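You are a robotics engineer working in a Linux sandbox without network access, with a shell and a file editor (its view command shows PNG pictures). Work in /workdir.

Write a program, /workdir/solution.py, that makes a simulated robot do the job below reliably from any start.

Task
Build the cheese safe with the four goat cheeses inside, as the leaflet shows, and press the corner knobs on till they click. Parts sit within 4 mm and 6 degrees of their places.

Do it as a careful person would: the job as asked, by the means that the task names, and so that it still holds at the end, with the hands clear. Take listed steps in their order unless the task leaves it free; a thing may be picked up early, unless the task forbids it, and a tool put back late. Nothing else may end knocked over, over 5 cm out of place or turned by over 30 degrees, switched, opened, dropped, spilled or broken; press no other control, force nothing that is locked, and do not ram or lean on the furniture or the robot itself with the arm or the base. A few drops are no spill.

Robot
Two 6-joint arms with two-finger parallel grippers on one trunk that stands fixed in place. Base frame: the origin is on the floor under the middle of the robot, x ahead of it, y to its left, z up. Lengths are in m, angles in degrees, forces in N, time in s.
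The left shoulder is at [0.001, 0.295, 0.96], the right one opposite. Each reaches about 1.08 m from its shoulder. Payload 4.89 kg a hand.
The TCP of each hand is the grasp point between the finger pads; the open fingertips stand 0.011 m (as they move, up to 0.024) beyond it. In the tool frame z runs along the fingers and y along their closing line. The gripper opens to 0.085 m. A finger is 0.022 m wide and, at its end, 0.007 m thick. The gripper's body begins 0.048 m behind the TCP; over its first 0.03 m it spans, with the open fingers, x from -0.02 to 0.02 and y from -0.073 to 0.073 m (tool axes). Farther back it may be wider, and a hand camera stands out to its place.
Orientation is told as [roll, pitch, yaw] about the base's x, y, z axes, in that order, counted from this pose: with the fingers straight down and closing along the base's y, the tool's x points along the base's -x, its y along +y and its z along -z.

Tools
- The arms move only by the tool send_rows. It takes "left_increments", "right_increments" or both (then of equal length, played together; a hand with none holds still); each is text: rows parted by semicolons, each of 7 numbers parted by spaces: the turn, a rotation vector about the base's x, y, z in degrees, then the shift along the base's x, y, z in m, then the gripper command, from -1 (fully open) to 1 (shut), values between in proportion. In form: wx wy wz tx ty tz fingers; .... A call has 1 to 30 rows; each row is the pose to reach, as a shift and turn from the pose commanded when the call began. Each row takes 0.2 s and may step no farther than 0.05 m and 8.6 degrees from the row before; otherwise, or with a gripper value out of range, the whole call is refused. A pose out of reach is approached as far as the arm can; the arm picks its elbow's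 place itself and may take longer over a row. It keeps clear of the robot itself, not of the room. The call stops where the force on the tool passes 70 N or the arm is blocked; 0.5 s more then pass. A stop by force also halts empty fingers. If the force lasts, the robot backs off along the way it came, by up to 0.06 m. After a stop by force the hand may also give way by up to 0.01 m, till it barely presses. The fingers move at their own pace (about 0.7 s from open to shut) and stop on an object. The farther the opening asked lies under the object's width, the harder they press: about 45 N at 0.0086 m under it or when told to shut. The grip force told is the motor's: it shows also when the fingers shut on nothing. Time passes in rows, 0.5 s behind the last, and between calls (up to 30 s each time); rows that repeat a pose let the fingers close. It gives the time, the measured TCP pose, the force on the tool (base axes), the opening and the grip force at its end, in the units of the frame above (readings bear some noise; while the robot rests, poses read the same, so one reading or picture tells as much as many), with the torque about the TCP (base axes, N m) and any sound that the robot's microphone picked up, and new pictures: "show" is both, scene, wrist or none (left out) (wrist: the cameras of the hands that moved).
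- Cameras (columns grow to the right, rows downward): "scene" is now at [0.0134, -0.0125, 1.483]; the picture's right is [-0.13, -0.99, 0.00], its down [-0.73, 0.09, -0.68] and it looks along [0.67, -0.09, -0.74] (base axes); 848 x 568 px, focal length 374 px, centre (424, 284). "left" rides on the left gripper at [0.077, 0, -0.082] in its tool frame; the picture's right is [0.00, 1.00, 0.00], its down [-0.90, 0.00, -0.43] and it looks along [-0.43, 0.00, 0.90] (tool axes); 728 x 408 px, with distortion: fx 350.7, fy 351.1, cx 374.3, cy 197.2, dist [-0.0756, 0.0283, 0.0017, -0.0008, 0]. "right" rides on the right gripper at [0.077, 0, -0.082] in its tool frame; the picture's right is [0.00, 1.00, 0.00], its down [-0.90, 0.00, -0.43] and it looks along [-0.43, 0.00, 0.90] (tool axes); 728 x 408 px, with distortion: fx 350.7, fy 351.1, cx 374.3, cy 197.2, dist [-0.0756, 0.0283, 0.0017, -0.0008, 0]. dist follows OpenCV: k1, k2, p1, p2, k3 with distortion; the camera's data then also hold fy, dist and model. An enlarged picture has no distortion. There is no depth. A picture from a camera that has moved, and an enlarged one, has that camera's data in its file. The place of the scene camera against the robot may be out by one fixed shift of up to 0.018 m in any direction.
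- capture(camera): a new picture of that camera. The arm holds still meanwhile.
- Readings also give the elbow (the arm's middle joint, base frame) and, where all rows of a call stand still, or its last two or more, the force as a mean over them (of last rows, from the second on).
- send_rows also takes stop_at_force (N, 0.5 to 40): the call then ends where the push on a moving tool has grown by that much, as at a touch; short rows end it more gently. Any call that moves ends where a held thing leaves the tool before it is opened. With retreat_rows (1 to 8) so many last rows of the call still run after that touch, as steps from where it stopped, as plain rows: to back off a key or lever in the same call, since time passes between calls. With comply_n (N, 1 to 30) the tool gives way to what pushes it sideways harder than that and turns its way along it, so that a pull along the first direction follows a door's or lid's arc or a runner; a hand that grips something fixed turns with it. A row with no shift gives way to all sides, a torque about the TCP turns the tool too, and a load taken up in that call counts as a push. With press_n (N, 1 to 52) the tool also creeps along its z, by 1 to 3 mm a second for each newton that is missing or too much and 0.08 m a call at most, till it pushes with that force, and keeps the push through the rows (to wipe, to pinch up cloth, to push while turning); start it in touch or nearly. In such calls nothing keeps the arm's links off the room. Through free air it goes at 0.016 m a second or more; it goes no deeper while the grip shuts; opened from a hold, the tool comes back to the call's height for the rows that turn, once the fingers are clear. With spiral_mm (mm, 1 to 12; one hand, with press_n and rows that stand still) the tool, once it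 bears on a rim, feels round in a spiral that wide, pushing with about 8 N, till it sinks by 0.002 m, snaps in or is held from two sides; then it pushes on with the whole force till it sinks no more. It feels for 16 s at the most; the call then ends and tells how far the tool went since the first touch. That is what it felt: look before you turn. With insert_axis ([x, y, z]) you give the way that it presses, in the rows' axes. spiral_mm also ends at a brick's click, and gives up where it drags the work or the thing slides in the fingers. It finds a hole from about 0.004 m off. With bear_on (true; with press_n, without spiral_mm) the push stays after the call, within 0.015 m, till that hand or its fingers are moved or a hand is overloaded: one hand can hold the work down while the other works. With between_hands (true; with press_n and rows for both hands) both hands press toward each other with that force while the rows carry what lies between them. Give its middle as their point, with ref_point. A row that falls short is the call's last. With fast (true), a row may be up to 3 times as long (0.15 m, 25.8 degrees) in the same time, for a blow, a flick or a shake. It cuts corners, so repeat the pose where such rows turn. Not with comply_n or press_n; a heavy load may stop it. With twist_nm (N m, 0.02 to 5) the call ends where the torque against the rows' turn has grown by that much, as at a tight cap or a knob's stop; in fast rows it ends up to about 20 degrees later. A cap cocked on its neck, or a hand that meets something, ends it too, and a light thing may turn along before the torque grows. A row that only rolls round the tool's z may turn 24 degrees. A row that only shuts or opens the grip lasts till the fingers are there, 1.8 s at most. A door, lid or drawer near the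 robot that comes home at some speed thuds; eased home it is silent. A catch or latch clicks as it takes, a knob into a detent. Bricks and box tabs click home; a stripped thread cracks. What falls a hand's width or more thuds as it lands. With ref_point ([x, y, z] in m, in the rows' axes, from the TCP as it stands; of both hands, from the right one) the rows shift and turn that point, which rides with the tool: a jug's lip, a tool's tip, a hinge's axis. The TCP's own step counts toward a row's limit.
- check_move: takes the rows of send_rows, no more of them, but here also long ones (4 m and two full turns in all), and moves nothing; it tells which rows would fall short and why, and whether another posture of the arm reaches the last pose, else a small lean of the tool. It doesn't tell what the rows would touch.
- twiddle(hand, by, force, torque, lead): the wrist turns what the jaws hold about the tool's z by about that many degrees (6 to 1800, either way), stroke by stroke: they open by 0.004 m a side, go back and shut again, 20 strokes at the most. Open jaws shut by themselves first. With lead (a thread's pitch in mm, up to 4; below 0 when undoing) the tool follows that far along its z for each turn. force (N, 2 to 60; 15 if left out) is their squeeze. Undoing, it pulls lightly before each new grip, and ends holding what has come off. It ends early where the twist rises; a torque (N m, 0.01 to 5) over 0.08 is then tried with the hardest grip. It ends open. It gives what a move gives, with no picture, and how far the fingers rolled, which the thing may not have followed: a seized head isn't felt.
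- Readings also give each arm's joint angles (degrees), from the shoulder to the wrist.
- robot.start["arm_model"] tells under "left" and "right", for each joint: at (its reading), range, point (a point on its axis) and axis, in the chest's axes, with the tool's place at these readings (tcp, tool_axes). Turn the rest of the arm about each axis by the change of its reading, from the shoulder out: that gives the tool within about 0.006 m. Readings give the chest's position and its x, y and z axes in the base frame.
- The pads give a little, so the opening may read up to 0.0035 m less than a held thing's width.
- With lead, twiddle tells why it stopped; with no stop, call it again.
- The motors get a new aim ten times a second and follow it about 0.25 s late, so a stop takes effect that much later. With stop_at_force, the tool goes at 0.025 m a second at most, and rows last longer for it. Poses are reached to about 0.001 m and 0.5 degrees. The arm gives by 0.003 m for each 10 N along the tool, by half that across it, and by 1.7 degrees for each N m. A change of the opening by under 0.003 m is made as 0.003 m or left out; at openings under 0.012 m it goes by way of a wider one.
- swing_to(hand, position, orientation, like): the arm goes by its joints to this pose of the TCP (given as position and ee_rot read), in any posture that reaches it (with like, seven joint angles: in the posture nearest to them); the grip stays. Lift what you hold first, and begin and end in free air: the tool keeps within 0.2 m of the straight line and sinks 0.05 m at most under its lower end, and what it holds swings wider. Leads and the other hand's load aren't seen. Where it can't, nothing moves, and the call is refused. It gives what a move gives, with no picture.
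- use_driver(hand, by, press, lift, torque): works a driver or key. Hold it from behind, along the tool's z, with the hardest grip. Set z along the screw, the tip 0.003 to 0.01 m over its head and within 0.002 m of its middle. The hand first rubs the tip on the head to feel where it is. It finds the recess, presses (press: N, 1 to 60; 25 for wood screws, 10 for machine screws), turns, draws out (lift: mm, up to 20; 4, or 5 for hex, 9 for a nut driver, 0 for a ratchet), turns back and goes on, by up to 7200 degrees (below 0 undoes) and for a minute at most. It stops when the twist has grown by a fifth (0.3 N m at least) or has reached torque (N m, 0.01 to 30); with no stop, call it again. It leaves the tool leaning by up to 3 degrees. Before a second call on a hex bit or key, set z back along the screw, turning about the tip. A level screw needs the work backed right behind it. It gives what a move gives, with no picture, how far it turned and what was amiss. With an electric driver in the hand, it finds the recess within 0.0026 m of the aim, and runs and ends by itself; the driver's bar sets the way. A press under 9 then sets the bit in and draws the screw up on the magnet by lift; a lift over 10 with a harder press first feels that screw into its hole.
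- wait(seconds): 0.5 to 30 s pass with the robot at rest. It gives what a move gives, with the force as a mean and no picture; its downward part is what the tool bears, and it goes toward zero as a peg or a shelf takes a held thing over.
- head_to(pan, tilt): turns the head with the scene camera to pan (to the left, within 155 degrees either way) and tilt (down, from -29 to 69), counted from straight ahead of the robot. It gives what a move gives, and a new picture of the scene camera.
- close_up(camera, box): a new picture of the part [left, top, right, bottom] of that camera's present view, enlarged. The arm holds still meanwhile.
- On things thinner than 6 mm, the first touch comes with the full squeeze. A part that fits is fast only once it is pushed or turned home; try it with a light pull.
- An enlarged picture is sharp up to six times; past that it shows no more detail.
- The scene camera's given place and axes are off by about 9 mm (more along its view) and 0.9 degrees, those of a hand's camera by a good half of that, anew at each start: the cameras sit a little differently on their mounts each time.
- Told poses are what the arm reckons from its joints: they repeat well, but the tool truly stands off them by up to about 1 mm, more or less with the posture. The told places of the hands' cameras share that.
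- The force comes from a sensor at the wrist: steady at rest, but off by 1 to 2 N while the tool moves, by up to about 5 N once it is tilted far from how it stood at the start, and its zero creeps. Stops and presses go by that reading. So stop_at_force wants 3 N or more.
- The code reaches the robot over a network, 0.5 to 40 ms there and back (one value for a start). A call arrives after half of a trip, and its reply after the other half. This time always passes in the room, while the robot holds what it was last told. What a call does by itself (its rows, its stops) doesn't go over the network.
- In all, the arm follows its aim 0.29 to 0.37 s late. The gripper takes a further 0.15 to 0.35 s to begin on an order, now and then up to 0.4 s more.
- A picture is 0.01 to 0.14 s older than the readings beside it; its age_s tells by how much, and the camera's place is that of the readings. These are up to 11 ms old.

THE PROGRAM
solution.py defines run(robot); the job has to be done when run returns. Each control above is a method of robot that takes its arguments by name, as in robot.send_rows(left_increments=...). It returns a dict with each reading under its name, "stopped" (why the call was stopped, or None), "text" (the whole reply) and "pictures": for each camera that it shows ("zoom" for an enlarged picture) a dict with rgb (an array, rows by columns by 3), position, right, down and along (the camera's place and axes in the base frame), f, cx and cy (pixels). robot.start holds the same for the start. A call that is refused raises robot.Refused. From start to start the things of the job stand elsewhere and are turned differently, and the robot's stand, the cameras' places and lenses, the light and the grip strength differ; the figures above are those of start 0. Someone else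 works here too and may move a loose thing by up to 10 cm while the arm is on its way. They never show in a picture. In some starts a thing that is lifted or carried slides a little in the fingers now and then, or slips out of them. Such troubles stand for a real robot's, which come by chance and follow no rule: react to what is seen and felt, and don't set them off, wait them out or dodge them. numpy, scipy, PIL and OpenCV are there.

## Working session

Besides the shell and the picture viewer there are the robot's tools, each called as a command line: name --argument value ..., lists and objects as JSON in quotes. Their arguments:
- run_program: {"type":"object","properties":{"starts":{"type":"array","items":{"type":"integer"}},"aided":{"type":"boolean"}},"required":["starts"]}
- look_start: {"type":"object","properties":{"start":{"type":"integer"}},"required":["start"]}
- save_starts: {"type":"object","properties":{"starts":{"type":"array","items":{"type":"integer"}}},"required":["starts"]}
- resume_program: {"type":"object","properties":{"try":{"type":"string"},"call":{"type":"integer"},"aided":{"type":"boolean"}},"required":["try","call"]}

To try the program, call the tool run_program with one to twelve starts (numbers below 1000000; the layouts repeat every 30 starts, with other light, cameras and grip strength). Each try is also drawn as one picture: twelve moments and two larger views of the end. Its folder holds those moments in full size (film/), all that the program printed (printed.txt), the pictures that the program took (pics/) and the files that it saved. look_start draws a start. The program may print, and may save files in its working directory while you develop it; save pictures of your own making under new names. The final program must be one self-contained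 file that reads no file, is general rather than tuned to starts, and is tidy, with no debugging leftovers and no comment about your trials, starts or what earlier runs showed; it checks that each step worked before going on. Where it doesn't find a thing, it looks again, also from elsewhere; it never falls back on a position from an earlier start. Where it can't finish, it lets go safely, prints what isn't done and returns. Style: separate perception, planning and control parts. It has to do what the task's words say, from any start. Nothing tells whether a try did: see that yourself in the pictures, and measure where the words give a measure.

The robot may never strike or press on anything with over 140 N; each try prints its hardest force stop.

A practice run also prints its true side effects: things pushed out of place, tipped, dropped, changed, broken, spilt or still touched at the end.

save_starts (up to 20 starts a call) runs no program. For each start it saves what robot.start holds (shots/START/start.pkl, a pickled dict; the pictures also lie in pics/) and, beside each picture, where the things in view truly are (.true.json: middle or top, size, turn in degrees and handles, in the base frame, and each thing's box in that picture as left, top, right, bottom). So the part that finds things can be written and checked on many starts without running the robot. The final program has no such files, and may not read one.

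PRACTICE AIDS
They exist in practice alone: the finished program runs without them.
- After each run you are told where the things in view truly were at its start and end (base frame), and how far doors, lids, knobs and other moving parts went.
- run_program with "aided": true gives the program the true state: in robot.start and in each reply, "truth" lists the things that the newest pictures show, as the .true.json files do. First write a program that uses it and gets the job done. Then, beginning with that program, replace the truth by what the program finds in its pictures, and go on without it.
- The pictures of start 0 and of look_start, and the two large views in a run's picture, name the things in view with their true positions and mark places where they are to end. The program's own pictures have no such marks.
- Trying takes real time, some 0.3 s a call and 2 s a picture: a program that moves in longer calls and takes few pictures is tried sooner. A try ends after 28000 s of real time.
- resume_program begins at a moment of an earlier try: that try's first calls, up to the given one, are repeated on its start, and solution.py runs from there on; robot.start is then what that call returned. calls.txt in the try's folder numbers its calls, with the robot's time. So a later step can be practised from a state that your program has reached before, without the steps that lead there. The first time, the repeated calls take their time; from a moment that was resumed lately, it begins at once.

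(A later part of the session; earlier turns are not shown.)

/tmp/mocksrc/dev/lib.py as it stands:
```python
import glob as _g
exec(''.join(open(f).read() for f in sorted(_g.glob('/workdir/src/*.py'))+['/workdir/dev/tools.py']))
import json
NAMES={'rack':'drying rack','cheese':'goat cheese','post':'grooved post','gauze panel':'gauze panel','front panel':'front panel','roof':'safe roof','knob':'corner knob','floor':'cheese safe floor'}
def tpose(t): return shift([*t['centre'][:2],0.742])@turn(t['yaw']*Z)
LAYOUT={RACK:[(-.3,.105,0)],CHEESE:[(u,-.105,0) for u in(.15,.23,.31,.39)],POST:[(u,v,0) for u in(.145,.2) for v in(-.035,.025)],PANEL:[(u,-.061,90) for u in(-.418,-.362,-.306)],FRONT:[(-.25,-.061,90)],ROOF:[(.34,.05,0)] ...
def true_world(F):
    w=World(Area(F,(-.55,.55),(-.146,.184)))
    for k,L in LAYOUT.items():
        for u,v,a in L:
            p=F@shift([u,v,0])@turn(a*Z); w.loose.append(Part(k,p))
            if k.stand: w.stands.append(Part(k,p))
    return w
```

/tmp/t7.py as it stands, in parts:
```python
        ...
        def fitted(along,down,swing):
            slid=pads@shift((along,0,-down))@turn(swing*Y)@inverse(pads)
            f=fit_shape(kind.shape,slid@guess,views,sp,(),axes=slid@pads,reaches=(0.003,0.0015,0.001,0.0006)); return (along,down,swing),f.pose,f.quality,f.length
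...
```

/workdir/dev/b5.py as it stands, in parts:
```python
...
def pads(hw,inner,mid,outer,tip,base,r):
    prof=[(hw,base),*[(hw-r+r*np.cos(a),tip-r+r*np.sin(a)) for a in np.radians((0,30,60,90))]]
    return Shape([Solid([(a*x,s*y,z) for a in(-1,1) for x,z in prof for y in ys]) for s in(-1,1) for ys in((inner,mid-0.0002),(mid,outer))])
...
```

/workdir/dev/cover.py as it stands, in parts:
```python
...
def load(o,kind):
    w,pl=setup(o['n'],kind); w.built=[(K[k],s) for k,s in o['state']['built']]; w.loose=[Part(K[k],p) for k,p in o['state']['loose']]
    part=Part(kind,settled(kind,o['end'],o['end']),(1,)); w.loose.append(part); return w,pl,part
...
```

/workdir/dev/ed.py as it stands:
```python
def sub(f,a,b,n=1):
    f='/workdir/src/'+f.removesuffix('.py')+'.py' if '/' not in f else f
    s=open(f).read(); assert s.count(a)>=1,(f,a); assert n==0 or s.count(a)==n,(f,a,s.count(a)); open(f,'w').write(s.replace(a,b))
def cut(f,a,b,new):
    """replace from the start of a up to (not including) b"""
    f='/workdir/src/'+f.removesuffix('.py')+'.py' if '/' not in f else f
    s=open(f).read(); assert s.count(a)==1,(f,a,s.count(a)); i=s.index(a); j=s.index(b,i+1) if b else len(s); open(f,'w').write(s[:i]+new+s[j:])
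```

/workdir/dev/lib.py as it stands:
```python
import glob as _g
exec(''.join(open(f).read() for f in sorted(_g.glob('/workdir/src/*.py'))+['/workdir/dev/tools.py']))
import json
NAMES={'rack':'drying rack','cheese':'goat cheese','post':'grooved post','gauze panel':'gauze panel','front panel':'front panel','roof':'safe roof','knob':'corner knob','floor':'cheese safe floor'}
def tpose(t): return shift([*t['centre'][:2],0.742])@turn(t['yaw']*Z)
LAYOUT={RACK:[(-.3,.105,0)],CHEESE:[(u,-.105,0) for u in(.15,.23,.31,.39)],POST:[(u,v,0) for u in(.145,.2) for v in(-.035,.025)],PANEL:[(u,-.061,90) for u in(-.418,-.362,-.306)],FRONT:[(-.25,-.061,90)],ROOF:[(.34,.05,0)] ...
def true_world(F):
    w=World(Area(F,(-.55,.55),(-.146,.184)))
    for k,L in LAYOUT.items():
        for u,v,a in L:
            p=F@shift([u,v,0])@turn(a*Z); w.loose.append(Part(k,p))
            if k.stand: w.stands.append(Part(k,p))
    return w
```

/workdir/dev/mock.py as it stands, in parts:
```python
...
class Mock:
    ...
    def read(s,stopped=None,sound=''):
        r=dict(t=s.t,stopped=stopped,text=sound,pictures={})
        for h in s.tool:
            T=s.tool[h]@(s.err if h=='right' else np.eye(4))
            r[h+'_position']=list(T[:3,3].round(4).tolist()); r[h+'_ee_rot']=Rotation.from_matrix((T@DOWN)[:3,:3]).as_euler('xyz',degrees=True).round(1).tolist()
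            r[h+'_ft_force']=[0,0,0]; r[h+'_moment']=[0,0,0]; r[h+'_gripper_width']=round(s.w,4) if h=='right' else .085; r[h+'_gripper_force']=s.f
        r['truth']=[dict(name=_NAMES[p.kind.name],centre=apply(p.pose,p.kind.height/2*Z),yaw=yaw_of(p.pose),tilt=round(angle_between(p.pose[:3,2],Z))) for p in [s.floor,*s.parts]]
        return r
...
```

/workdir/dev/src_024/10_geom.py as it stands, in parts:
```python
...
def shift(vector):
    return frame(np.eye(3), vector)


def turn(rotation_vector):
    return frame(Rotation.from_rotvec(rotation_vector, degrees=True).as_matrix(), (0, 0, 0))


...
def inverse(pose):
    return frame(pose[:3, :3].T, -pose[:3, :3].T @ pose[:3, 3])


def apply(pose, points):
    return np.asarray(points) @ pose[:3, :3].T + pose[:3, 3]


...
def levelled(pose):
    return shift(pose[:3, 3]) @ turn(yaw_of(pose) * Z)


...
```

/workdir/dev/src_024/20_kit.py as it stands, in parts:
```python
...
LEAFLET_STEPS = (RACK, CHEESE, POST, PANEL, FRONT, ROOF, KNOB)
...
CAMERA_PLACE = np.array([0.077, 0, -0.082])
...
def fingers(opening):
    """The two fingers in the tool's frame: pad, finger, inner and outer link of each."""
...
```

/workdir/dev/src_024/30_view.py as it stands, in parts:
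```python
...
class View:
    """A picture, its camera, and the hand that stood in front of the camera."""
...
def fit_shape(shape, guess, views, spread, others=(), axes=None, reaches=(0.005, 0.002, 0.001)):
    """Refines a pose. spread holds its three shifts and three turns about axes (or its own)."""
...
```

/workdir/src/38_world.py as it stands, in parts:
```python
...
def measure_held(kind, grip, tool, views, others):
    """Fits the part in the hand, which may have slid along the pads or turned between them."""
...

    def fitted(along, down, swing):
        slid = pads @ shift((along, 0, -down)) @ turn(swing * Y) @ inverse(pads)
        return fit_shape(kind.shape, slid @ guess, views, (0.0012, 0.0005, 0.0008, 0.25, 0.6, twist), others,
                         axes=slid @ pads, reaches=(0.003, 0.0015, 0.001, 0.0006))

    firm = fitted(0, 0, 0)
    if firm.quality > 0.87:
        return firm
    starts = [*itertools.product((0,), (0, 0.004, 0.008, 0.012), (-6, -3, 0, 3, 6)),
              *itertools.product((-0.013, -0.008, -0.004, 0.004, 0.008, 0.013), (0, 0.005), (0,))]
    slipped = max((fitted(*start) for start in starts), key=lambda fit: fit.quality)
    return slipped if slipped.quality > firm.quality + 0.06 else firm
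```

```bash
cd /workdir; cat > /tmp/e.py <<'EOF'
exec(open('/workdir/dev/ed.py').read())
cut('38_world','''    def fitted(along, down, swing):
        slid = pads''',None,'''    def fitted(along, down, swing):
        slid = pads @ shift((along, 0, -down)) @ turn(swing * Y) @ inverse(pads)
        return fit_shape(kind.shape, slid @ guess, views, (0.0008, 0.0005, 0.0008, 0.25, 0.6, twist), others,
                         axes=slid @ pads, reaches=(0.003, 0.0015, 0.001, 0.0006))

    def merit(fit):
        """A part slides down or swings more readily than it slides sideways."""
        sideways = apply(inverse(pads) @ fit.pose @ inverse(guess), pads[:3, 3])[0]
        return fit.quality - min(40 * abs(sideways), 0.12)

    firm = fitted(0, 0, 0)
    if firm.quality > 0.87:
        return firm
    near = [*itertools.product((0,), (0, 0.004, 0.008, 0.012), (-6, -3, 0, 3, 6)),
            *itertools.product((-0.013, -0.008, -0.004, 0.004, 0.008, 0.013), (0, 0.005), (0,))]
    slipped = max(itertools.starmap(fitted, near), key=merit)
    if slipped.quality < 0.6 and kind.stand:
        far = itertools.product((-0.005, 0, 0.005), np.arange(0, 0.025, 0.006), range(-28, 29, 4))
        slipped = max([slipped, *(fit for fit in itertools.starmap(fitted, far) if fit.quality > 0.72)], key=merit)
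    return slipped if merit(slipped) > merit(firm) + 0.06 else firm

''')
EOF
python /tmp/e.py; cat > /tmp/t9.py <<'EOF'
exec(open('/workdir/dev/data.py').read())
K={k.name:k for k in LEAFLET_STEPS}; D=pickle.load(open('/tmp/heldset.pkl','rb')); E=collections.defaultdict(list)
for i,o in enumerate(D):
    if (o['kind']=='post')!=int(sys.argv[1]): continue
    kind=K[o['kind']]; tool=o['tool']; p=dict(o['pic']); p['rgb']=cv2.imdecode(p['rgb'],1); p['position']=apply(tool,CAMERA_PLACE); views=[View(p,o['mount'],[(fingers(o['width']),tool)])]
    t=time.time(); f=measure_held(kind,inverse(o['prior'])@tool,tool,views,[])
    e=1000*levelled(tool)[:3,:3].T@(apply(f.pose,kind.height/2*Z)-o['truth']['centre']); E[kind.name].append(e)
    if np.abs(e).max()>2.2 or time.time()-t>2: print(o['run'],o['n'],kind.name,'%.2f'%f.quality,e.round(1),'t %.1f'%(time.time()-t))
for k,e in E.items(): print(k,np.sqrt((np.array(e)**2).mean(0)))
EOF
export OMP_NUM_THREADS=1 OPENBLAS_NUM_THREADS=1; python /tmp/t9.py 0 & python /tmp/t9.py 1; wait
```

```text
012_start323 108 gauze panel 0.88 [ 0.1 -0.8  5. ] t 0.0
012_start332 143 front panel 0.88 [-0.1 -0.4  3.8] t 0.0
gauze panel [0.5336 0.6464 0.8975]
front panel [0.7083 0.5165 0.9435]
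roof [0.6522 0.4944 0.6198]
020_start349 173 post 0.83 [-0.1  0.8  2.7] t 0.5
021_start352 71 post 0.88 [-3.6  0.1 -0.6] t 0.5
post [0.9262 0.5693 0.9385]
```

```bash
cd /workdir; cat > /tmp/e.py <<'EOF'
exec(open('/workdir/dev/ed.py').read())
sub('38_world','    if firm.quality > 0.87:\n','    if firm.quality > (0.93 if kind.gauze else 0.87):\n')
EOF
python /tmp/e.py; export OMP_NUM_THREADS=1 OPENBLAS_NUM_THREADS=1; python /tmp/t9.py 0 & (timeout 500 python dev/mock.py 3 | tail -8); wait; grep -h "held knob" runs/01[38]*/log.txt runs/02*/log.txt | awk '{print $4}' | cut -d/ -f1 | sort | uniq -c | tr '\n' ' '
```

```text
012_start323 108 gauze panel 0.88 [ 0.1 -0.8  5. ] t 0.5
gauze panel [0.5336 0.6464 0.8975]
front panel [0.7139 0.5153 0.5295]
roof [0.6522 0.4944 0.6198]
MOCK: hand touches knob call 181
MOCK: hand touches post call 193
MOCK: hand touches front panel call 193
MOCK: hand touches roof call 193
MOCK: hand touches knob call 193
The cheese safe is built.
end: calls 197 t 260.40000000000015 cpu 99
MOCK RESULT all in place clicks 4
      1 0.55       3 0.59       1 0.61       1 0.89       1 0.90       3 0.91       1 0.92       1 0.93       4 0.95       3 0.98      65 1.00 
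```

```bash
cd /workdir; cp -r src dev/src_025; cat dev/build.py; python dev/build.py dev; tail -5 solution.py; grep -c _dropping solution.py
```

```text
"""python dev/build.py final | dev [--resume TRY CALL] [--patch file]"""
import glob,sys,re,pickle,base64,zlib
src=''.join(open(f).read() for f in sorted(glob.glob('/workdir/src/*.py')))
a=sys.argv[1:]
if a[0]=='final':
    src=''.join(l for l in src.splitlines(True) if not re.match(r'\s*note\(',l))
else:
    res=''
    if '--resume' in a:
        i=a.index('--resume'); f=open(f'/workdir/runs/{a[i+1]}/rec.pkl','rb'); st=pal=None
        while True:
            try: e=pickle.load(f)
            except EOFError: break
            if e[0]=='checkpoint' and e[1]==int(a[i+2]): st=e[2]
            if e[0]=='palette': pal=e[2]
        st['palette']=pal
        res=base64.b64encode(zlib.compress(pickle.dumps(st))).decode(); assert st
    src+=open('/workdir/dev/harness.py').read()+f'\n_RESUME={res!r}\n'
    if '--patch' in a: src+=open(a[a.index('--patch')+1]).read()
compile(src,'solution.py','exec'); open('/workdir/solution.py','w').write(src); print(len(src.splitlines()),'lines')
2912 lines
    except Exception: _log(_tb.format_exc(),show=True)
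    except BaseException as e: _log('practice stop',type(e).__name__,show=True)
    _log('end: calls',_S.n,'t',_S.t,'cpu %.0f'%_time.process_time(),show=True)

_RESUME=''
0
```

run_program --starts '[394,395,396,397,398,399,400,401,402,403,404,405]'

```text
start 394: the program ran to its end; ended at 443 s after 206 calls; force stops 0; side effects: none; picture: runs/025_start394/film.png
truly, at the start (base frame, m): cheese safe floor middle [0.831, -0.281, 0.757], turned -45.0 degrees; drying rack middle [0.693, 0.005, 0.776], turned -45.0 degrees; goat cheese middle [0.863, -0.461, 0.753], turned -45.0 degrees; goat cheese middle [0.919, -0.518, 0.753], turned -45.0 degrees; goat cheese middle [0.976, -0.574, 0.753], turned -45.0 degrees; goat cheese middle [1.033, -0.631, 0.753], turned -45.0 degrees; grooved post middle [0.909, -0.408, 0.82], turned -45.0 degrees; grooved post middle [0.948, -0.447, 0.82], turned -45.0 degrees; grooved post middle [0.951, -0.366, 0.82], turned -45.0 degrees; grooved post middle [0.99, -0.404, 0.82], turned -45.0 degrees; gauze panel middle [0.491, -0.029, 0.801], turned 45.0 degrees; gauze panel middle [0.531, -0.069, 0.801], turned 45.0 degrees; gauze panel middle [0.57, -0.108, 0.801], turned 45.0 degrees; front panel middle [0.614, -0.152, 0.801], turned 45.0 degrees; safe roof middle [1.107, -0.486, 0.762], turned -45.0 degrees; corner knob middle [0.616, -0.219, 0.753], turned -45.0 degrees
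truly, at the end (base frame, m): cheese safe floor middle [0.831, -0.281, 0.757], turned -45.0 degrees; drying rack middle [0.831, -0.28, 0.806], turned -45.0 degrees; goat cheese middle [0.831, -0.234, 0.794], turned -29.0 degrees; goat cheese middle [0.831, -0.327, 0.794], turned -28.0 degrees; goat cheese middle [0.877, -0.281, 0.794], turned -45.0 degrees; goat cheese middle [0.785, -0.281, 0.794], turned -44.0 degrees; grooved post middle [0.937, -0.281, 0.832], turned 135.0 degrees; grooved post middle [0.83, -0.175, 0.831], turned -135.0 degrees; grooved post middle [0.831, -0.387, 0.831], turned 45.0 degrees; grooved post middle [0.725, -0.281, 0.831], turned -45.0 degrees; gauze panel middle [0.883, -0.228, 0.831], turned 135.0 degrees; gauze panel middle [0.884, -0.334, 0.831], turned 45.0 degrees; gauze panel middle [0.778, -0.228, 0.831], turned 45.0 degrees; front panel middle [0.775, -0.338, 0.831], turned -45.0 degrees; safe roof middle [0.831, -0.281, 0.91], turned -45.0 degrees; corner knob middle [0.725, -0.281, 0.912], turned -45.0 degrees
mount (-2.5 -1.8 -6.0 mm; -0.1 -0.2 0.1) q 0.87 floor [ 0.8304 -0.2814  0.7419] 
found {'rack': 1, 'chees': 4, 'post': 4, 'gauze': 3, 'front': 1, 'roof': 1, 'knob': 4}
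The cheese safe is built.
end: calls 206 t 442.8 cpu 93

start 395: the program ran to its end; ended at 555 s after 250 calls; force stops 0; side effects: none; picture: runs/025_start395/film.png
truly, at the start (base frame, m): cheese safe floor middle [0.812, -0.265, 0.757], turned -44.0 degrees; drying rack middle [0.671, 0.02, 0.776], turned -44.0 degrees; goat cheese middle [0.847, -0.445, 0.753], turned -44.0 degrees; goat cheese middle [0.904, -0.501, 0.753], turned -44.0 degrees; goat cheese middle [0.961, -0.556, 0.753], turned -44.0 degrees; goat cheese middle [1.019, -0.612, 0.753], turned -44.0 degrees; grooved post middle [0.892, -0.391, 0.82], turned -44.0 degrees; grooved post middle [0.931, -0.43, 0.82], turned -44.0 degrees; grooved post middle [0.934, -0.348, 0.82], turned -44.0 degrees; grooved post middle [0.973, -0.387, 0.82], turned -44.0 degrees; gauze panel middle [0.47, -0.018, 0.801], turned 46.0 degrees; gauze panel middle [0.51, -0.057, 0.801], turned 46.0 degrees; gauze panel middle [0.55, -0.096, 0.801], turned 46.0 degrees; front panel middle [0.594, -0.138, 0.801], turned 46.0 degrees; safe roof middle [1.091, -0.466, 0.762], turned -44.0 degrees; corner knob middle [0.597, -0.206, 0.753], turned -44.0 degrees
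truly, at the end (base frame, m): cheese safe floor middle [0.812, -0.265, 0.757], turned -44.0 degrees; drying rack middle [0.813, -0.265, 0.806], turned -44.0 degrees; goat cheese middle [0.813, -0.312, 0.794], turned -28.0 degrees; goat cheese middle [0.812, -0.219, 0.794], turned -29.0 degrees; goat cheese middle [0.859, -0.265, 0.794], turned -43.0 degrees; goat cheese middle [0.766, -0.266, 0.794], turned -44.0 degrees; grooved post middle [0.919, -0.263, 0.831], turned 136.0 degrees; grooved post middle [0.811, -0.159, 0.832], turned -134.0 degrees; grooved post middle [0.706, -0.267, 0.832], turned -44.0 degrees; grooved post middle [0.814, -0.371, 0.831], turned 46.0 degrees; gauze panel middle [0.865, -0.211, 0.831], turned -44.0 degrees; gauze panel middle [0.867, -0.317, 0.831], turned 46.0 degrees; gauze panel middle [0.759, -0.212, 0.831], turned 46.0 degrees; front panel middle [0.757, -0.322, 0.831], turned -44.0 degrees; safe roof middle [0.813, -0.265, 0.91], turned -44.0 degrees; corner knob middle [0.811, -0.159, 0.912], turned -44.0 degrees
mount (-1.6 1.6 -9.7 mm; -0.4 -0.1 0.3) q 0.87 floor [ 0.8127 -0.265   0.7426] 
found {'rack': 1, 'chees': 4, 'post': 4, 'gauze': 3, 'front': 1, 'roof': 1, 'knob': 4}
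Trying again: the front panel has slipped out of the fingers.
The cheese safe is built.
end: calls 250 t 555.4 cpu 102

start 396: the program ran to its end; ended at 427 s after 188 calls; force stops 0; side effects: none; picture: runs/025_start396/film.png
truly, at the start (base frame, m): cheese safe floor middle [0.814, -0.261, 0.757], turned -46.0 degrees; drying rack middle [0.678, 0.026, 0.776], turned -46.0 degrees; goat cheese middle [0.844, -0.442, 0.753], turned -46.0 degrees; goat cheese middle [0.9, -0.499, 0.753], turned -46.0 degrees; goat cheese middle [0.956, -0.556, 0.753], turned -46.0 degrees; goat cheese middle [1.012, -0.613, 0.753], turned -46.0 degrees; grooved post middle [0.89, -0.389, 0.82], turned -46.0 degrees; grooved post middle [0.929, -0.429, 0.82], turned -46.0 degrees; grooved post middle [0.933, -0.347, 0.82], turned -46.0 degrees; grooved post middle [0.971, -0.387, 0.82], turned -46.0 degrees; gauze panel middle [0.477, -0.006, 0.801], turned 44.0 degrees; gauze panel middle [0.516, -0.046, 0.801], turned 44.0 degrees; gauze panel middle [0.555, -0.086, 0.801], turned 44.0 degrees; front panel middle [0.598, -0.13, 0.801], turned 44.0 degrees; safe roof middle [1.087, -0.469, 0.762], turned -46.0 degrees; corner knob middle [0.6, -0.198, 0.753], turned -46.0 degrees
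truly, at the end (base frame, m): cheese safe floor middle [0.814, -0.261, 0.757], turned -46.0 degrees; drying rack middle [0.814, -0.261, 0.806], turned -46.0 degrees; goat cheese middle [0.814, -0.215, 0.794], turned -28.0 degrees; goat cheese middle [0.814, -0.308, 0.794], turned -29.0 degrees; goat cheese middle [0.86, -0.262, 0.794], turned -46.0 degrees; goat cheese middle [0.767, -0.261, 0.794], turned -43.0 degrees; grooved post middle [0.92, -0.262, 0.831], turned 134.0 degrees; grooved post middle [0.814, -0.155, 0.831], turned -136.0 degrees; grooved post middle [0.812, -0.367, 0.831], turned 45.0 degrees; grooved post middle [0.708, -0.26, 0.831], turned -46.0 degrees; gauze panel middle [0.867, -0.209, 0.831], turned 135.0 degrees; gauze panel middle [0.866, -0.315, 0.831], turned 44.0 degrees; gauze panel middle [0.761, -0.208, 0.831], turned 45.0 degrees; front panel middle [0.756, -0.318, 0.831], turned -45.0 degrees; safe roof middle [0.814, -0.261, 0.91], turned -46.0 degrees; corner knob middle [0.708, -0.26, 0.912], turned -46.0 degrees
mount (2.7 -3.4 7.3 mm; 0.4 -0.1 -0.0) q 0.88 floor [ 0.8134 -0.2608  0.7422] 
found {'rack': 1, 'chees': 4, 'post': 4, 'gauze': 3, 'front': 1, 'roof': 1, 'knob': 4}
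The cheese safe is built.
end: calls 188 t 426.7 cpu 79

start 397: the program ran to its end; ended at 431 s after 193 calls; force stops 0; side effects: none; picture: runs/025_start397/film.png
truly, at the start (base frame, m): cheese safe floor middle [0.805, -0.269, 0.757], turned -44.0 degrees; drying rack middle [0.664, 0.016, 0.776], turned -44.0 degrees; goat cheese middle [0.839, -0.449, 0.753], turned -44.0 degrees; goat cheese middle [0.897, -0.504, 0.753], turned -44.0 degrees; goat cheese middle [0.954, -0.56, 0.753], turned -44.0 degrees; goat cheese middle [1.011, -0.616, 0.753], turned -44.0 degrees; grooved post middle [0.885, -0.395, 0.82], turned -44.0 degrees; grooved post middle [0.924, -0.433, 0.82], turned -44.0 degrees; grooved post middle [0.927, -0.352, 0.82], turned -44.0 degrees; grooved post middle [0.966, -0.39, 0.82], turned -44.0 degrees; gauze panel middle [0.463, -0.021, 0.801], turned 46.0 degrees; gauze panel middle [0.503, -0.06, 0.801], turned 46.0 degrees; gauze panel middle [0.543, -0.099, 0.801], turned 46.0 degrees; front panel middle [0.587, -0.142, 0.801], turned 46.0 degrees; safe roof middle [1.084, -0.47, 0.762], turned -44.0 degrees; corner knob middle [0.59, -0.21, 0.753], turned -44.0 degrees
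truly, at the end (base frame, m): cheese safe floor middle [0.805, -0.269, 0.757], turned -44.0 degrees; drying rack middle [0.806, -0.269, 0.806], turned -44.0 degrees; goat cheese middle [0.805, -0.222, 0.794], turned -28.0 degrees; goat cheese middle [0.806, -0.314, 0.794], turned -25.0 degrees; goat cheese middle [0.852, -0.268, 0.794], turned -43.0 degrees; goat cheese middle [0.759, -0.269, 0.794], turned -43.0 degrees; grooved post middle [0.911, -0.267, 0.832], turned 136.0 degrees; grooved post middle [0.7, -0.27, 0.832], turned -44.0 degrees; grooved post middle [0.807, -0.375, 0.831], turned 46.0 degrees; grooved post middle [0.804, -0.163, 0.831], turned -134.0 degrees; gauze panel middle [0.858, -0.215, 0.831], turned 136.0 degrees; gauze panel middle [0.752, -0.216, 0.831], turned 46.0 degrees; gauze panel middle [0.859, -0.321, 0.831], turned 46.0 degrees; front panel middle [0.75, -0.326, 0.831], turned -44.0 degrees; safe roof middle [0.806, -0.268, 0.91], turned -44.0 degrees; corner knob middle [0.7, -0.27, 0.912], turned -43.0 degrees
mount (-0.9 -1.2 -6.6 mm; -0.2 0.2 -0.1) q 0.88 floor [ 0.8063 -0.268   0.7432] 
found {'rack': 1, 'chees': 4, 'post': 4, 'gauze': 3, 'front': 1, 'roof': 1, 'knob': 4}
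The cheese safe is built.
end: calls 193 t 430.4 cpu 83

start 398: the program ran to its end; ended at 440 s after 198 calls; force stops 0; side effects: none; picture: runs/025_start398/film.png
truly, at the start (base frame, m): cheese safe floor middle [0.817, -0.27, 0.757], turned -46.0 degrees; drying rack middle [0.684, 0.019, 0.776], turned -46.0 degrees; goat cheese middle [0.846, -0.451, 0.753], turned -46.0 degrees; goat cheese middle [0.902, -0.508, 0.753], turned -46.0 degrees; goat cheese middle [0.957, -0.566, 0.753], turned -46.0 degrees; goat cheese middle [1.013, -0.623, 0.753], turned -46.0 degrees; grooved post middle [0.893, -0.398, 0.82], turned -46.0 degrees; grooved post middle [0.931, -0.438, 0.82], turned -46.0 degrees; grooved post middle [0.936, -0.357, 0.82], turned -46.0 degrees; grooved post middle [0.974, -0.396, 0.82], turned -46.0 degrees; gauze panel middle [0.482, -0.013, 0.801], turned 44.0 degrees; gauze panel middle [0.521, -0.053, 0.801], turned 44.0 degrees; gauze panel middle [0.56, -0.093, 0.801], turned 44.0 degrees; front panel middle [0.602, -0.137, 0.801], turned 44.0 degrees; safe roof middle [1.089, -0.479, 0.762], turned -46.0 degrees; corner knob middle [0.604, -0.205, 0.753], turned -46.0 degrees
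truly, at the end (base frame, m): cheese safe floor middle [0.817, -0.27, 0.757], turned -46.0 degrees; drying rack middle [0.817, -0.27, 0.806], turned -46.0 degrees; goat cheese middle [0.818, -0.224, 0.794], turned -29.0 degrees; goat cheese middle [0.815, -0.317, 0.794], turned -30.0 degrees; goat cheese middle [0.863, -0.271, 0.794], turned -46.0 degrees; goat cheese middle [0.771, -0.269, 0.794], turned -45.0 degrees; grooved post middle [0.923, -0.272, 0.831], turned 134.0 degrees; grooved post middle [0.819, -0.164, 0.831], turned -136.0 degrees; grooved post middle [0.816, -0.376, 0.831], turned 44.0 degrees; grooved post middle [0.711, -0.268, 0.831], turned -46.0 degrees; gauze panel middle [0.869, -0.323, 0.831], turned 44.0 degrees; gauze panel middle [0.764, -0.216, 0.831], turned 44.0 degrees; gauze panel middle [0.871, -0.218, 0.831], turned 134.0 degrees; front panel middle [0.76, -0.326, 0.831], turned -46.0 degrees; safe roof middle [0.817, -0.27, 0.91], turned -46.0 degrees; corner knob middle [0.711, -0.268, 0.912], turned -45.0 degrees
mount (-5.9 0.9 -6.9 mm; 0.5 0.2 0.2) q 0.88 floor [ 0.8159 -0.2693  0.7417] 
found {'rack': 1, 'chees': 4, 'post': 4, 'gauze': 3, 'front': 1, 'roof': 1, 'knob': 4}
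The cheese safe is built.
end: calls 198 t 440.3 cpu 85

start 399: the program ran to its end; ended at 229 s after 116 calls; force stops 0; side effects: none; picture: runs/025_start399/film.png
truly, at the start (base frame, m): cheese safe floor middle [0.823, -0.269, 0.757], turned -46.0 degrees; drying rack middle [0.688, 0.019, 0.776], turned -46.0 degrees; goat cheese middle [0.853, -0.45, 0.753], turned -46.0 degrees; goat cheese middle [0.909, -0.507, 0.753], turned -46.0 degrees; goat cheese middle [0.965, -0.564, 0.753], turned -46.0 degrees; goat cheese middle [1.021, -0.621, 0.753], turned -46.0 degrees; grooved post middle [0.899, -0.397, 0.82], turned -46.0 degrees; grooved post middle [0.938, -0.437, 0.82], turned -46.0 degrees; grooved post middle [0.942, -0.355, 0.82], turned -46.0 degrees; grooved post middle [0.981, -0.395, 0.82], turned -46.0 degrees; gauze panel middle [0.486, -0.014, 0.801], turned 44.0 degrees; gauze panel middle [0.526, -0.054, 0.801], turned 44.0 degrees; gauze panel middle [0.565, -0.094, 0.801], turned 44.0 degrees; front panel middle [0.607, -0.137, 0.801], turned 44.0 degrees; safe roof middle [1.097, -0.477, 0.762], turned -46.0 degrees; corner knob middle [0.609, -0.205, 0.753], turned -46.0 degrees
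truly, at the end (base frame, m): cheese safe floor middle [0.823, -0.269, 0.757], turned -46.0 degrees; drying rack middle [0.823, -0.269, 0.806], turned -46.0 degrees; goat cheese middle [0.824, -0.223, 0.794], turned -27.0 degrees; goat cheese middle [0.823, -0.316, 0.794], turned -29.0 degrees; goat cheese middle [0.869, -0.269, 0.794], turned -46.0 degrees; goat cheese middle [0.777, -0.269, 0.794], turned -43.0 degrees; grooved post middle [0.717, -0.268, 0.831], turned -46.0 degrees; grooved post middle [0.824, -0.163, 0.831], turned -135.0 degrees; grooved post middle [0.822, -0.375, 0.831], turned 44.0 degrees; grooved post middle [0.981, -0.395, 0.82], turned -46.0 degrees; gauze panel middle [0.486, -0.014, 0.801], turned 44.0 degrees; gauze panel middle [0.526, -0.054, 0.801], turned 44.0 degrees; gauze panel middle [0.565, -0.094, 0.801], turned 44.0 degrees; front panel middle [0.607, -0.137, 0.801], turned 44.0 degrees; safe roof middle [1.097, -0.477, 0.762], turned -46.0 degrees; corner knob middle [0.609, -0.205, 0.753], turned -46.0 degrees
mount (11.2 1.6 -2.4 mm; -0.0 0.2 0.7) q 0.88 floor [ 0.8232 -0.2687  0.7424] 
found {'rack': 1, 'chees': 4, 'post': 4, 'gauze': 3, 'front': 1, 'roof': 1, 'knob': 4}
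 MISSED rack [0.6886 0.019  0.8168]
Trying again: a post can't be reached.
Trying again: a post can't be reached.
Trying again: a post can't be reached.
Stopped because a post can't be reached.
Not in place: 1 x post, 3 x gauze panel, 1 x front panel, 1 x roof, 4 x knob.
end: calls 116 t 229.1 cpu 59

start 400: the program ran to its end; ended at 497 s after 236 calls; force stops 0; side effects: none; picture: runs/025_start400/film.png
truly, at the start (base frame, m): cheese safe floor middle [0.825, -0.266, 0.757], turned -45.0 degrees; drying rack middle [0.687, 0.02, 0.776], turned -45.0 degrees; goat cheese middle [0.857, -0.446, 0.753], turned -45.0 degrees; goat cheese middle [0.914, -0.503, 0.753], turned -45.0 degrees; goat cheese middle [0.97, -0.559, 0.753], turned -45.0 degrees; goat cheese middle [1.027, -0.616, 0.753], turned -45.0 degrees; grooved post middle [0.903, -0.393, 0.82], turned -45.0 degrees; grooved post middle [0.942, -0.432, 0.82], turned -45.0 degrees; grooved post middle [0.945, -0.351, 0.82], turned -45.0 degrees; grooved post middle [0.984, -0.389, 0.82], turned -45.0 degrees; gauze panel middle [0.485, -0.014, 0.801], turned 45.0 degrees; gauze panel middle [0.525, -0.054, 0.801], turned 45.0 degrees; gauze panel middle [0.564, -0.094, 0.801], turned 45.0 degrees; front panel middle [0.608, -0.137, 0.801], turned 45.0 degrees; safe roof middle [1.101, -0.471, 0.762], turned -45.0 degrees; corner knob middle [0.611, -0.205, 0.753], turned -45.0 degrees
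truly, at the end (base frame, m): cheese safe floor middle [0.825, -0.266, 0.757], turned -45.0 degrees; drying rack middle [0.825, -0.266, 0.806], turned -45.0 degrees; goat cheese middle [0.825, -0.219, 0.794], turned -29.0 degrees; goat cheese middle [0.825, -0.312, 0.794], turned -28.0 degrees; goat cheese middle [0.871, -0.266, 0.794], turned -43.0 degrees; goat cheese middle [0.778, -0.266, 0.794], turned -41.0 degrees; grooved post middle [0.931, -0.266, 0.832], turned 135.0 degrees; grooved post middle [0.719, -0.266, 0.832], turned -45.0 degrees; grooved post middle [0.825, -0.372, 0.831], turned 45.0 degrees; grooved post middle [0.825, -0.16, 0.831], turned -135.0 degrees; gauze panel middle [0.878, -0.213, 0.831], turned -45.0 degrees; gauze panel middle [0.772, -0.213, 0.831], turned 45.0 degrees; gauze panel middle [0.878, -0.319, 0.831], turned 45.0 degrees; front panel middle [0.769, -0.323, 0.831], turned -45.0 degrees; safe roof middle [0.825, -0.266, 0.91], turned -45.0 degrees; corner knob middle [0.719, -0.266, 0.912], turned -47.0 degrees
mount (-1.3 2.0 -8.7 mm; 0.3 -0.3 -0.4) q 0.86 floor [ 0.8249 -0.2651  0.7413] 
found {'rack': 1, 'chees': 4, 'post': 4, 'gauze': 3, 'front': 1, 'roof': 1, 'knob': 4}
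Trying again: the gauze panel has slipped out of the fingers.
The cheese safe is built.
end: calls 236 t 497.2 cpu 98

start 401: the program ran to its end; ended at 419 s after 187 calls; force stops 0; side effects: none; picture: runs/025_start401/film.png
truly, at the start (base frame, m): cheese safe floor middle [0.803, -0.259, 0.757], turned -44.0 degrees; drying rack middle [0.66, 0.025, 0.776], turned -44.0 degrees; goat cheese middle [0.838, -0.439, 0.753], turned -44.0 degrees; goat cheese middle [0.896, -0.494, 0.753], turned -44.0 degrees; goat cheese middle [0.954, -0.55, 0.753], turned -44.0 degrees; goat cheese middle [1.011, -0.605, 0.753], turned -44.0 degrees; grooved post middle [0.883, -0.385, 0.82], turned -44.0 degrees; grooved post middle [0.923, -0.423, 0.82], turned -44.0 degrees; grooved post middle [0.925, -0.342, 0.82], turned -44.0 degrees; grooved post middle [0.964, -0.38, 0.82], turned -44.0 degrees; gauze panel middle [0.459, -0.014, 0.801], turned 46.0 degrees; gauze panel middle [0.499, -0.053, 0.801], turned 46.0 degrees; gauze panel middle [0.54, -0.092, 0.801], turned 46.0 degrees; front panel middle [0.584, -0.134, 0.801], turned 46.0 degrees; safe roof middle [1.083, -0.459, 0.762], turned -44.0 degrees; corner knob middle [0.588, -0.202, 0.753], turned -44.0 degrees
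truly, at the end (base frame, m): cheese safe floor middle [0.803, -0.259, 0.757], turned -44.0 degrees; drying rack middle [0.803, -0.259, 0.806], turned -44.0 degrees; goat cheese middle [0.802, -0.212, 0.794], turned -28.0 degrees; goat cheese middle [0.805, -0.306, 0.794], turned -28.0 degrees; goat cheese middle [0.85, -0.259, 0.794], turned -43.0 degrees; goat cheese middle [0.757, -0.26, 0.794], turned -42.0 degrees; grooved post middle [0.909, -0.257, 0.831], turned 137.0 degrees; grooved post middle [0.697, -0.261, 0.831], turned -44.0 degrees; grooved post middle [0.805, -0.365, 0.831], turned 46.0 degrees; grooved post middle [0.801, -0.153, 0.831], turned -134.0 degrees; gauze panel middle [0.855, -0.205, 0.831], turned -44.0 degrees; gauze panel middle [0.857, -0.311, 0.831], turned 46.0 degrees; gauze panel middle [0.749, -0.207, 0.831], turned 46.0 degrees; front panel middle [0.748, -0.317, 0.831], turned -44.0 degrees; safe roof middle [0.804, -0.26, 0.91], turned -44.0 degrees; corner knob middle [0.805, -0.365, 0.912], turned -44.0 degrees
mount (-1.0 -2.9 -5.9 mm; 0.1 -0.1 -0.5) q 0.89 floor [ 0.8028 -0.2608  0.7421] 
found {'rack': 1, 'chees': 4, 'post': 4, 'gauze': 3, 'front': 1, 'roof': 1, 'knob': 4}
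The cheese safe is built.
end: calls 187 t 419.3 cpu 80

start 402: the program ran to its end; ended at 450 s after 207 calls; force stops 0; side effects: none; picture: runs/025_start402/film.png
truly, at the start (base frame, m): cheese safe floor middle [0.816, -0.263, 0.757], turned -45.0 degrees; drying rack middle [0.676, 0.023, 0.776], turned -45.0 degrees; goat cheese middle [0.848, -0.443, 0.753], turned -45.0 degrees; goat cheese middle [0.905, -0.499, 0.753], turned -45.0 degrees; goat cheese middle [0.962, -0.556, 0.753], turned -45.0 degrees; goat cheese middle [1.019, -0.612, 0.753], turned -45.0 degrees; grooved post middle [0.894, -0.39, 0.82], turned -45.0 degrees; grooved post middle [0.933, -0.428, 0.82], turned -45.0 degrees; grooved post middle [0.936, -0.347, 0.82], turned -45.0 degrees; grooved post middle [0.975, -0.386, 0.82], turned -45.0 degrees; gauze panel middle [0.475, -0.013, 0.801], turned 45.0 degrees; gauze panel middle [0.515, -0.052, 0.801], turned 45.0 degrees; gauze panel middle [0.555, -0.092, 0.801], turned 45.0 degrees; front panel middle [0.598, -0.135, 0.801], turned 45.0 degrees; safe roof middle [1.093, -0.467, 0.762], turned -45.0 degrees; corner knob middle [0.601, -0.202, 0.753], turned -45.0 degrees
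truly, at the end (base frame, m): cheese safe floor middle [0.816, -0.263, 0.757], turned -45.0 degrees; drying rack middle [0.816, -0.262, 0.806], turned -45.0 degrees; goat cheese middle [0.816, -0.31, 0.794], turned -28.0 degrees; goat cheese middle [0.816, -0.216, 0.794], turned -28.0 degrees; goat cheese middle [0.862, -0.262, 0.794], turned -45.0 degrees; goat cheese middle [0.77, -0.263, 0.794], turned -43.0 degrees; grooved post middle [0.922, -0.262, 0.831], turned 135.0 degrees; grooved post middle [0.815, -0.157, 0.831], turned -135.0 degrees; grooved post middle [0.71, -0.263, 0.831], turned -45.0 degrees; grooved post middle [0.816, -0.369, 0.832], turned 45.0 degrees; gauze panel middle [0.868, -0.21, 0.831], turned -45.0 degrees; gauze panel middle [0.869, -0.316, 0.831], turned 45.0 degrees; gauze panel middle [0.762, -0.211, 0.831], turned 45.0 degrees; front panel middle [0.76, -0.32, 0.831], turned -45.0 degrees; safe roof middle [0.816, -0.263, 0.91], turned -45.0 degrees; corner knob middle [0.815, -0.157, 0.912], turned -44.0 degrees
mount (3.9 3.7 -2.6 mm; 0.0 0.1 -0.2) q 0.90 floor [ 0.8158 -0.2629  0.7418] 
found {'rack': 1, 'chees': 4, 'post': 4, 'gauze': 3, 'front': 1, 'roof': 1, 'knob': 4}
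Trying again: the rack has slipped out of the fingers.
The cheese safe is built.
end: calls 207 t 450.1 cpu 85

start 403: the program ran to its end; ended at 417 s after 187 calls; force stops 0; side effects: none; picture: runs/025_start403/film.png
truly, at the start (base frame, m): cheese safe floor middle [0.816, -0.279, 0.757], turned -45.0 degrees; drying rack middle [0.678, 0.007, 0.776], turned -45.0 degrees; goat cheese middle [0.848, -0.459, 0.753], turned -45.0 degrees; goat cheese middle [0.904, -0.516, 0.753], turned -45.0 degrees; goat cheese middle [0.961, -0.573, 0.753], turned -45.0 degrees; goat cheese middle [1.017, -0.629, 0.753], turned -45.0 degrees; grooved post middle [0.893, -0.406, 0.82], turned -45.0 degrees; grooved post middle [0.932, -0.445, 0.82], turned -45.0 degrees; grooved post middle [0.936, -0.364, 0.82], turned -45.0 degrees; grooved post middle [0.975, -0.403, 0.82], turned -45.0 degrees; gauze panel middle [0.476, -0.027, 0.801], turned 45.0 degrees; gauze panel middle [0.516, -0.067, 0.801], turned 45.0 degrees; gauze panel middle [0.555, -0.107, 0.801], turned 45.0 degrees; front panel middle [0.599, -0.15, 0.801], turned 45.0 degrees; safe roof middle [1.091, -0.484, 0.762], turned -45.0 degrees; corner knob middle [0.601, -0.218, 0.753], turned -45.0 degrees
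truly, at the end (base frame, m): cheese safe floor middle [0.816, -0.279, 0.757], turned -45.0 degrees; drying rack middle [0.816, -0.279, 0.806], turned -45.0 degrees; goat cheese middle [0.816, -0.326, 0.794], turned -28.0 degrees; goat cheese middle [0.816, -0.232, 0.794], turned -29.0 degrees; goat cheese middle [0.862, -0.28, 0.794], turned -45.0 degrees; goat cheese middle [0.77, -0.279, 0.794], turned -44.0 degrees; grooved post middle [0.922, -0.279, 0.831], turned 135.0 degrees; grooved post middle [0.816, -0.173, 0.831], turned -135.0 degrees; grooved post middle [0.816, -0.385, 0.831], turned 45.0 degrees; grooved post middle [0.71, -0.279, 0.831], turned -45.0 degrees; gauze panel middle [0.869, -0.226, 0.831], turned -45.0 degrees; gauze panel middle [0.763, -0.226, 0.831], turned 45.0 degrees; gauze panel middle [0.869, -0.332, 0.831], turned 45.0 degrees; front panel middle [0.759, -0.336, 0.831], turned -45.0 degrees; safe roof middle [0.816, -0.279, 0.91], turned -45.0 degrees; corner knob middle [0.816, -0.173, 0.912], turned -45.0 degrees
mount (-4.8 -2.0 12.5 mm; -0.2 0.0 0.0) q 0.89 floor [ 0.8149 -0.2795  0.7416] 
found {'rack': 1, 'chees': 4, 'post': 4, 'gauze': 3, 'front': 1, 'roof': 1, 'knob': 4}
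The cheese safe is built.
end: calls 187 t 417.0 cpu 81

start 404: the program ran to its end; ended at 437 s after 199 calls; force stops 0; side effects: none; picture: runs/025_start404/film.png
truly, at the start (base frame, m): cheese safe floor middle [0.816, -0.284, 0.757], turned -45.0 degrees; drying rack middle [0.679, 0.002, 0.776], turned -45.0 degrees; goat cheese middle [0.848, -0.465, 0.753], turned -45.0 degrees; goat cheese middle [0.904, -0.521, 0.753], turned -45.0 degrees; goat cheese middle [0.961, -0.578, 0.753], turned -45.0 degrees; goat cheese middle [1.017, -0.635, 0.753], turned -45.0 degrees; grooved post middle [0.894, -0.412, 0.82], turned -45.0 degrees; grooved post middle [0.933, -0.451, 0.82], turned -45.0 degrees; grooved post middle [0.936, -0.369, 0.82], turned -45.0 degrees; grooved post middle [0.975, -0.408, 0.82], turned -45.0 degrees; gauze panel middle [0.477, -0.032, 0.801], turned 45.0 degrees; gauze panel middle [0.517, -0.072, 0.801], turned 45.0 degrees; gauze panel middle [0.556, -0.111, 0.801], turned 45.0 degrees; front panel middle [0.599, -0.155, 0.801], turned 45.0 degrees; safe roof middle [1.092, -0.49, 0.762], turned -45.0 degrees; corner knob middle [0.602, -0.222, 0.753], turned -45.0 degrees
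truly, at the end (base frame, m): cheese safe floor middle [0.816, -0.284, 0.757], turned -45.0 degrees; drying rack middle [0.816, -0.284, 0.806], turned -45.0 degrees; goat cheese middle [0.817, -0.238, 0.794], turned -29.0 degrees; goat cheese middle [0.817, -0.331, 0.794], turned -29.0 degrees; goat cheese middle [0.863, -0.285, 0.794], turned -45.0 degrees; goat cheese middle [0.77, -0.284, 0.794], turned -43.0 degrees; grooved post middle [0.923, -0.284, 0.831], turned 135.0 degrees; grooved post middle [0.817, -0.178, 0.831], turned -135.0 degrees; grooved post middle [0.816, -0.391, 0.831], turned 45.0 degrees; grooved post middle [0.711, -0.284, 0.831], turned -45.0 degrees; gauze panel middle [0.764, -0.231, 0.831], turned 45.0 degrees; gauze panel middle [0.87, -0.337, 0.831], turned 45.0 degrees; gauze panel middle [0.87, -0.232, 0.831], turned -45.0 degrees; front panel middle [0.76, -0.341, 0.831], turned -45.0 degrees; safe roof middle [0.817, -0.285, 0.91], turned -45.0 degrees; corner knob middle [0.71, -0.284, 0.912], turned -46.0 degrees
mount (1.2 6.8 0.6 mm; -0.0 0.2 -0.2) q 0.92 floor [ 0.8154 -0.2835  0.7424] 
found {'rack': 1, 'chees': 4, 'post': 4, 'gauze': 3, 'front': 1, 'roof': 1, 'knob': 4}
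The cheese safe is built.
end: calls 199 t 437.3 cpu 81

start 405: the program ran to its end; ended at 412 s after 187 calls; force stops 0; side effects: none; picture: runs/025_start405/film.png
truly, at the start (base frame, m): cheese safe floor middle [0.816, -0.261, 0.757], turned -45.0 degrees; drying rack middle [0.68, 0.027, 0.776], turned -45.0 degrees; goat cheese middle [0.847, -0.441, 0.753], turned -45.0 degrees; goat cheese middle [0.903, -0.498, 0.753], turned -45.0 degrees; goat cheese middle [0.959, -0.555, 0.753], turned -45.0 degrees; goat cheese middle [1.016, -0.612, 0.753], turned -45.0 degrees; grooved post middle [0.893, -0.388, 0.82], turned -45.0 degrees; grooved post middle [0.932, -0.428, 0.82], turned -45.0 degrees; grooved post middle [0.936, -0.346, 0.82], turned -45.0 degrees; grooved post middle [0.975, -0.385, 0.82], turned -45.0 degrees; gauze panel middle [0.478, -0.007, 0.801], turned 45.0 degrees; gauze panel middle [0.518, -0.047, 0.801], turned 45.0 degrees; gauze panel middle [0.557, -0.086, 0.801], turned 45.0 degrees; front panel middle [0.6, -0.13, 0.801], turned 45.0 degrees; safe roof middle [1.091, -0.467, 0.762], turned -45.0 degrees; corner knob middle [0.602, -0.198, 0.753], turned -45.0 degrees
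truly, at the end (base frame, m): cheese safe floor middle [0.816, -0.261, 0.757], turned -45.0 degrees; drying rack middle [0.816, -0.26, 0.806], turned -45.0 degrees; goat cheese middle [0.817, -0.307, 0.794], turned -29.0 degrees; goat cheese middle [0.818, -0.214, 0.794], turned -29.0 degrees; goat cheese middle [0.862, -0.261, 0.794], turned -46.0 degrees; goat cheese middle [0.769, -0.261, 0.794], turned -42.0 degrees; grooved post middle [0.922, -0.261, 0.831], turned 135.0 degrees; grooved post middle [0.817, -0.155, 0.831], turned -135.0 degrees; grooved post middle [0.816, -0.367, 0.831], turned 45.0 degrees; grooved post middle [0.71, -0.26, 0.831], turned -45.0 degrees; gauze panel middle [0.869, -0.314, 0.831], turned 45.0 degrees; gauze panel middle [0.763, -0.207, 0.831], turned 45.0 degrees; gauze panel middle [0.869, -0.208, 0.831], turned 135.0 degrees; front panel middle [0.759, -0.317, 0.831], turned -45.0 degrees; safe roof middle [0.816, -0.261, 0.91], turned -45.0 degrees; corner knob middle [0.816, -0.367, 0.912], turned -45.0 degrees
mount (-2.0 -0.6 -4.5 mm; 0.2 -0.2 -0.2) q 0.90 floor [ 0.8157 -0.2613  0.7414] 
found {'rack': 1, 'chees': 4, 'post': 4, 'gauze': 3, 'front': 1, 'roof': 1, 'knob': 4}
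The cheese safe is built.
end: calls 187 t 411.5 cpu 82
```

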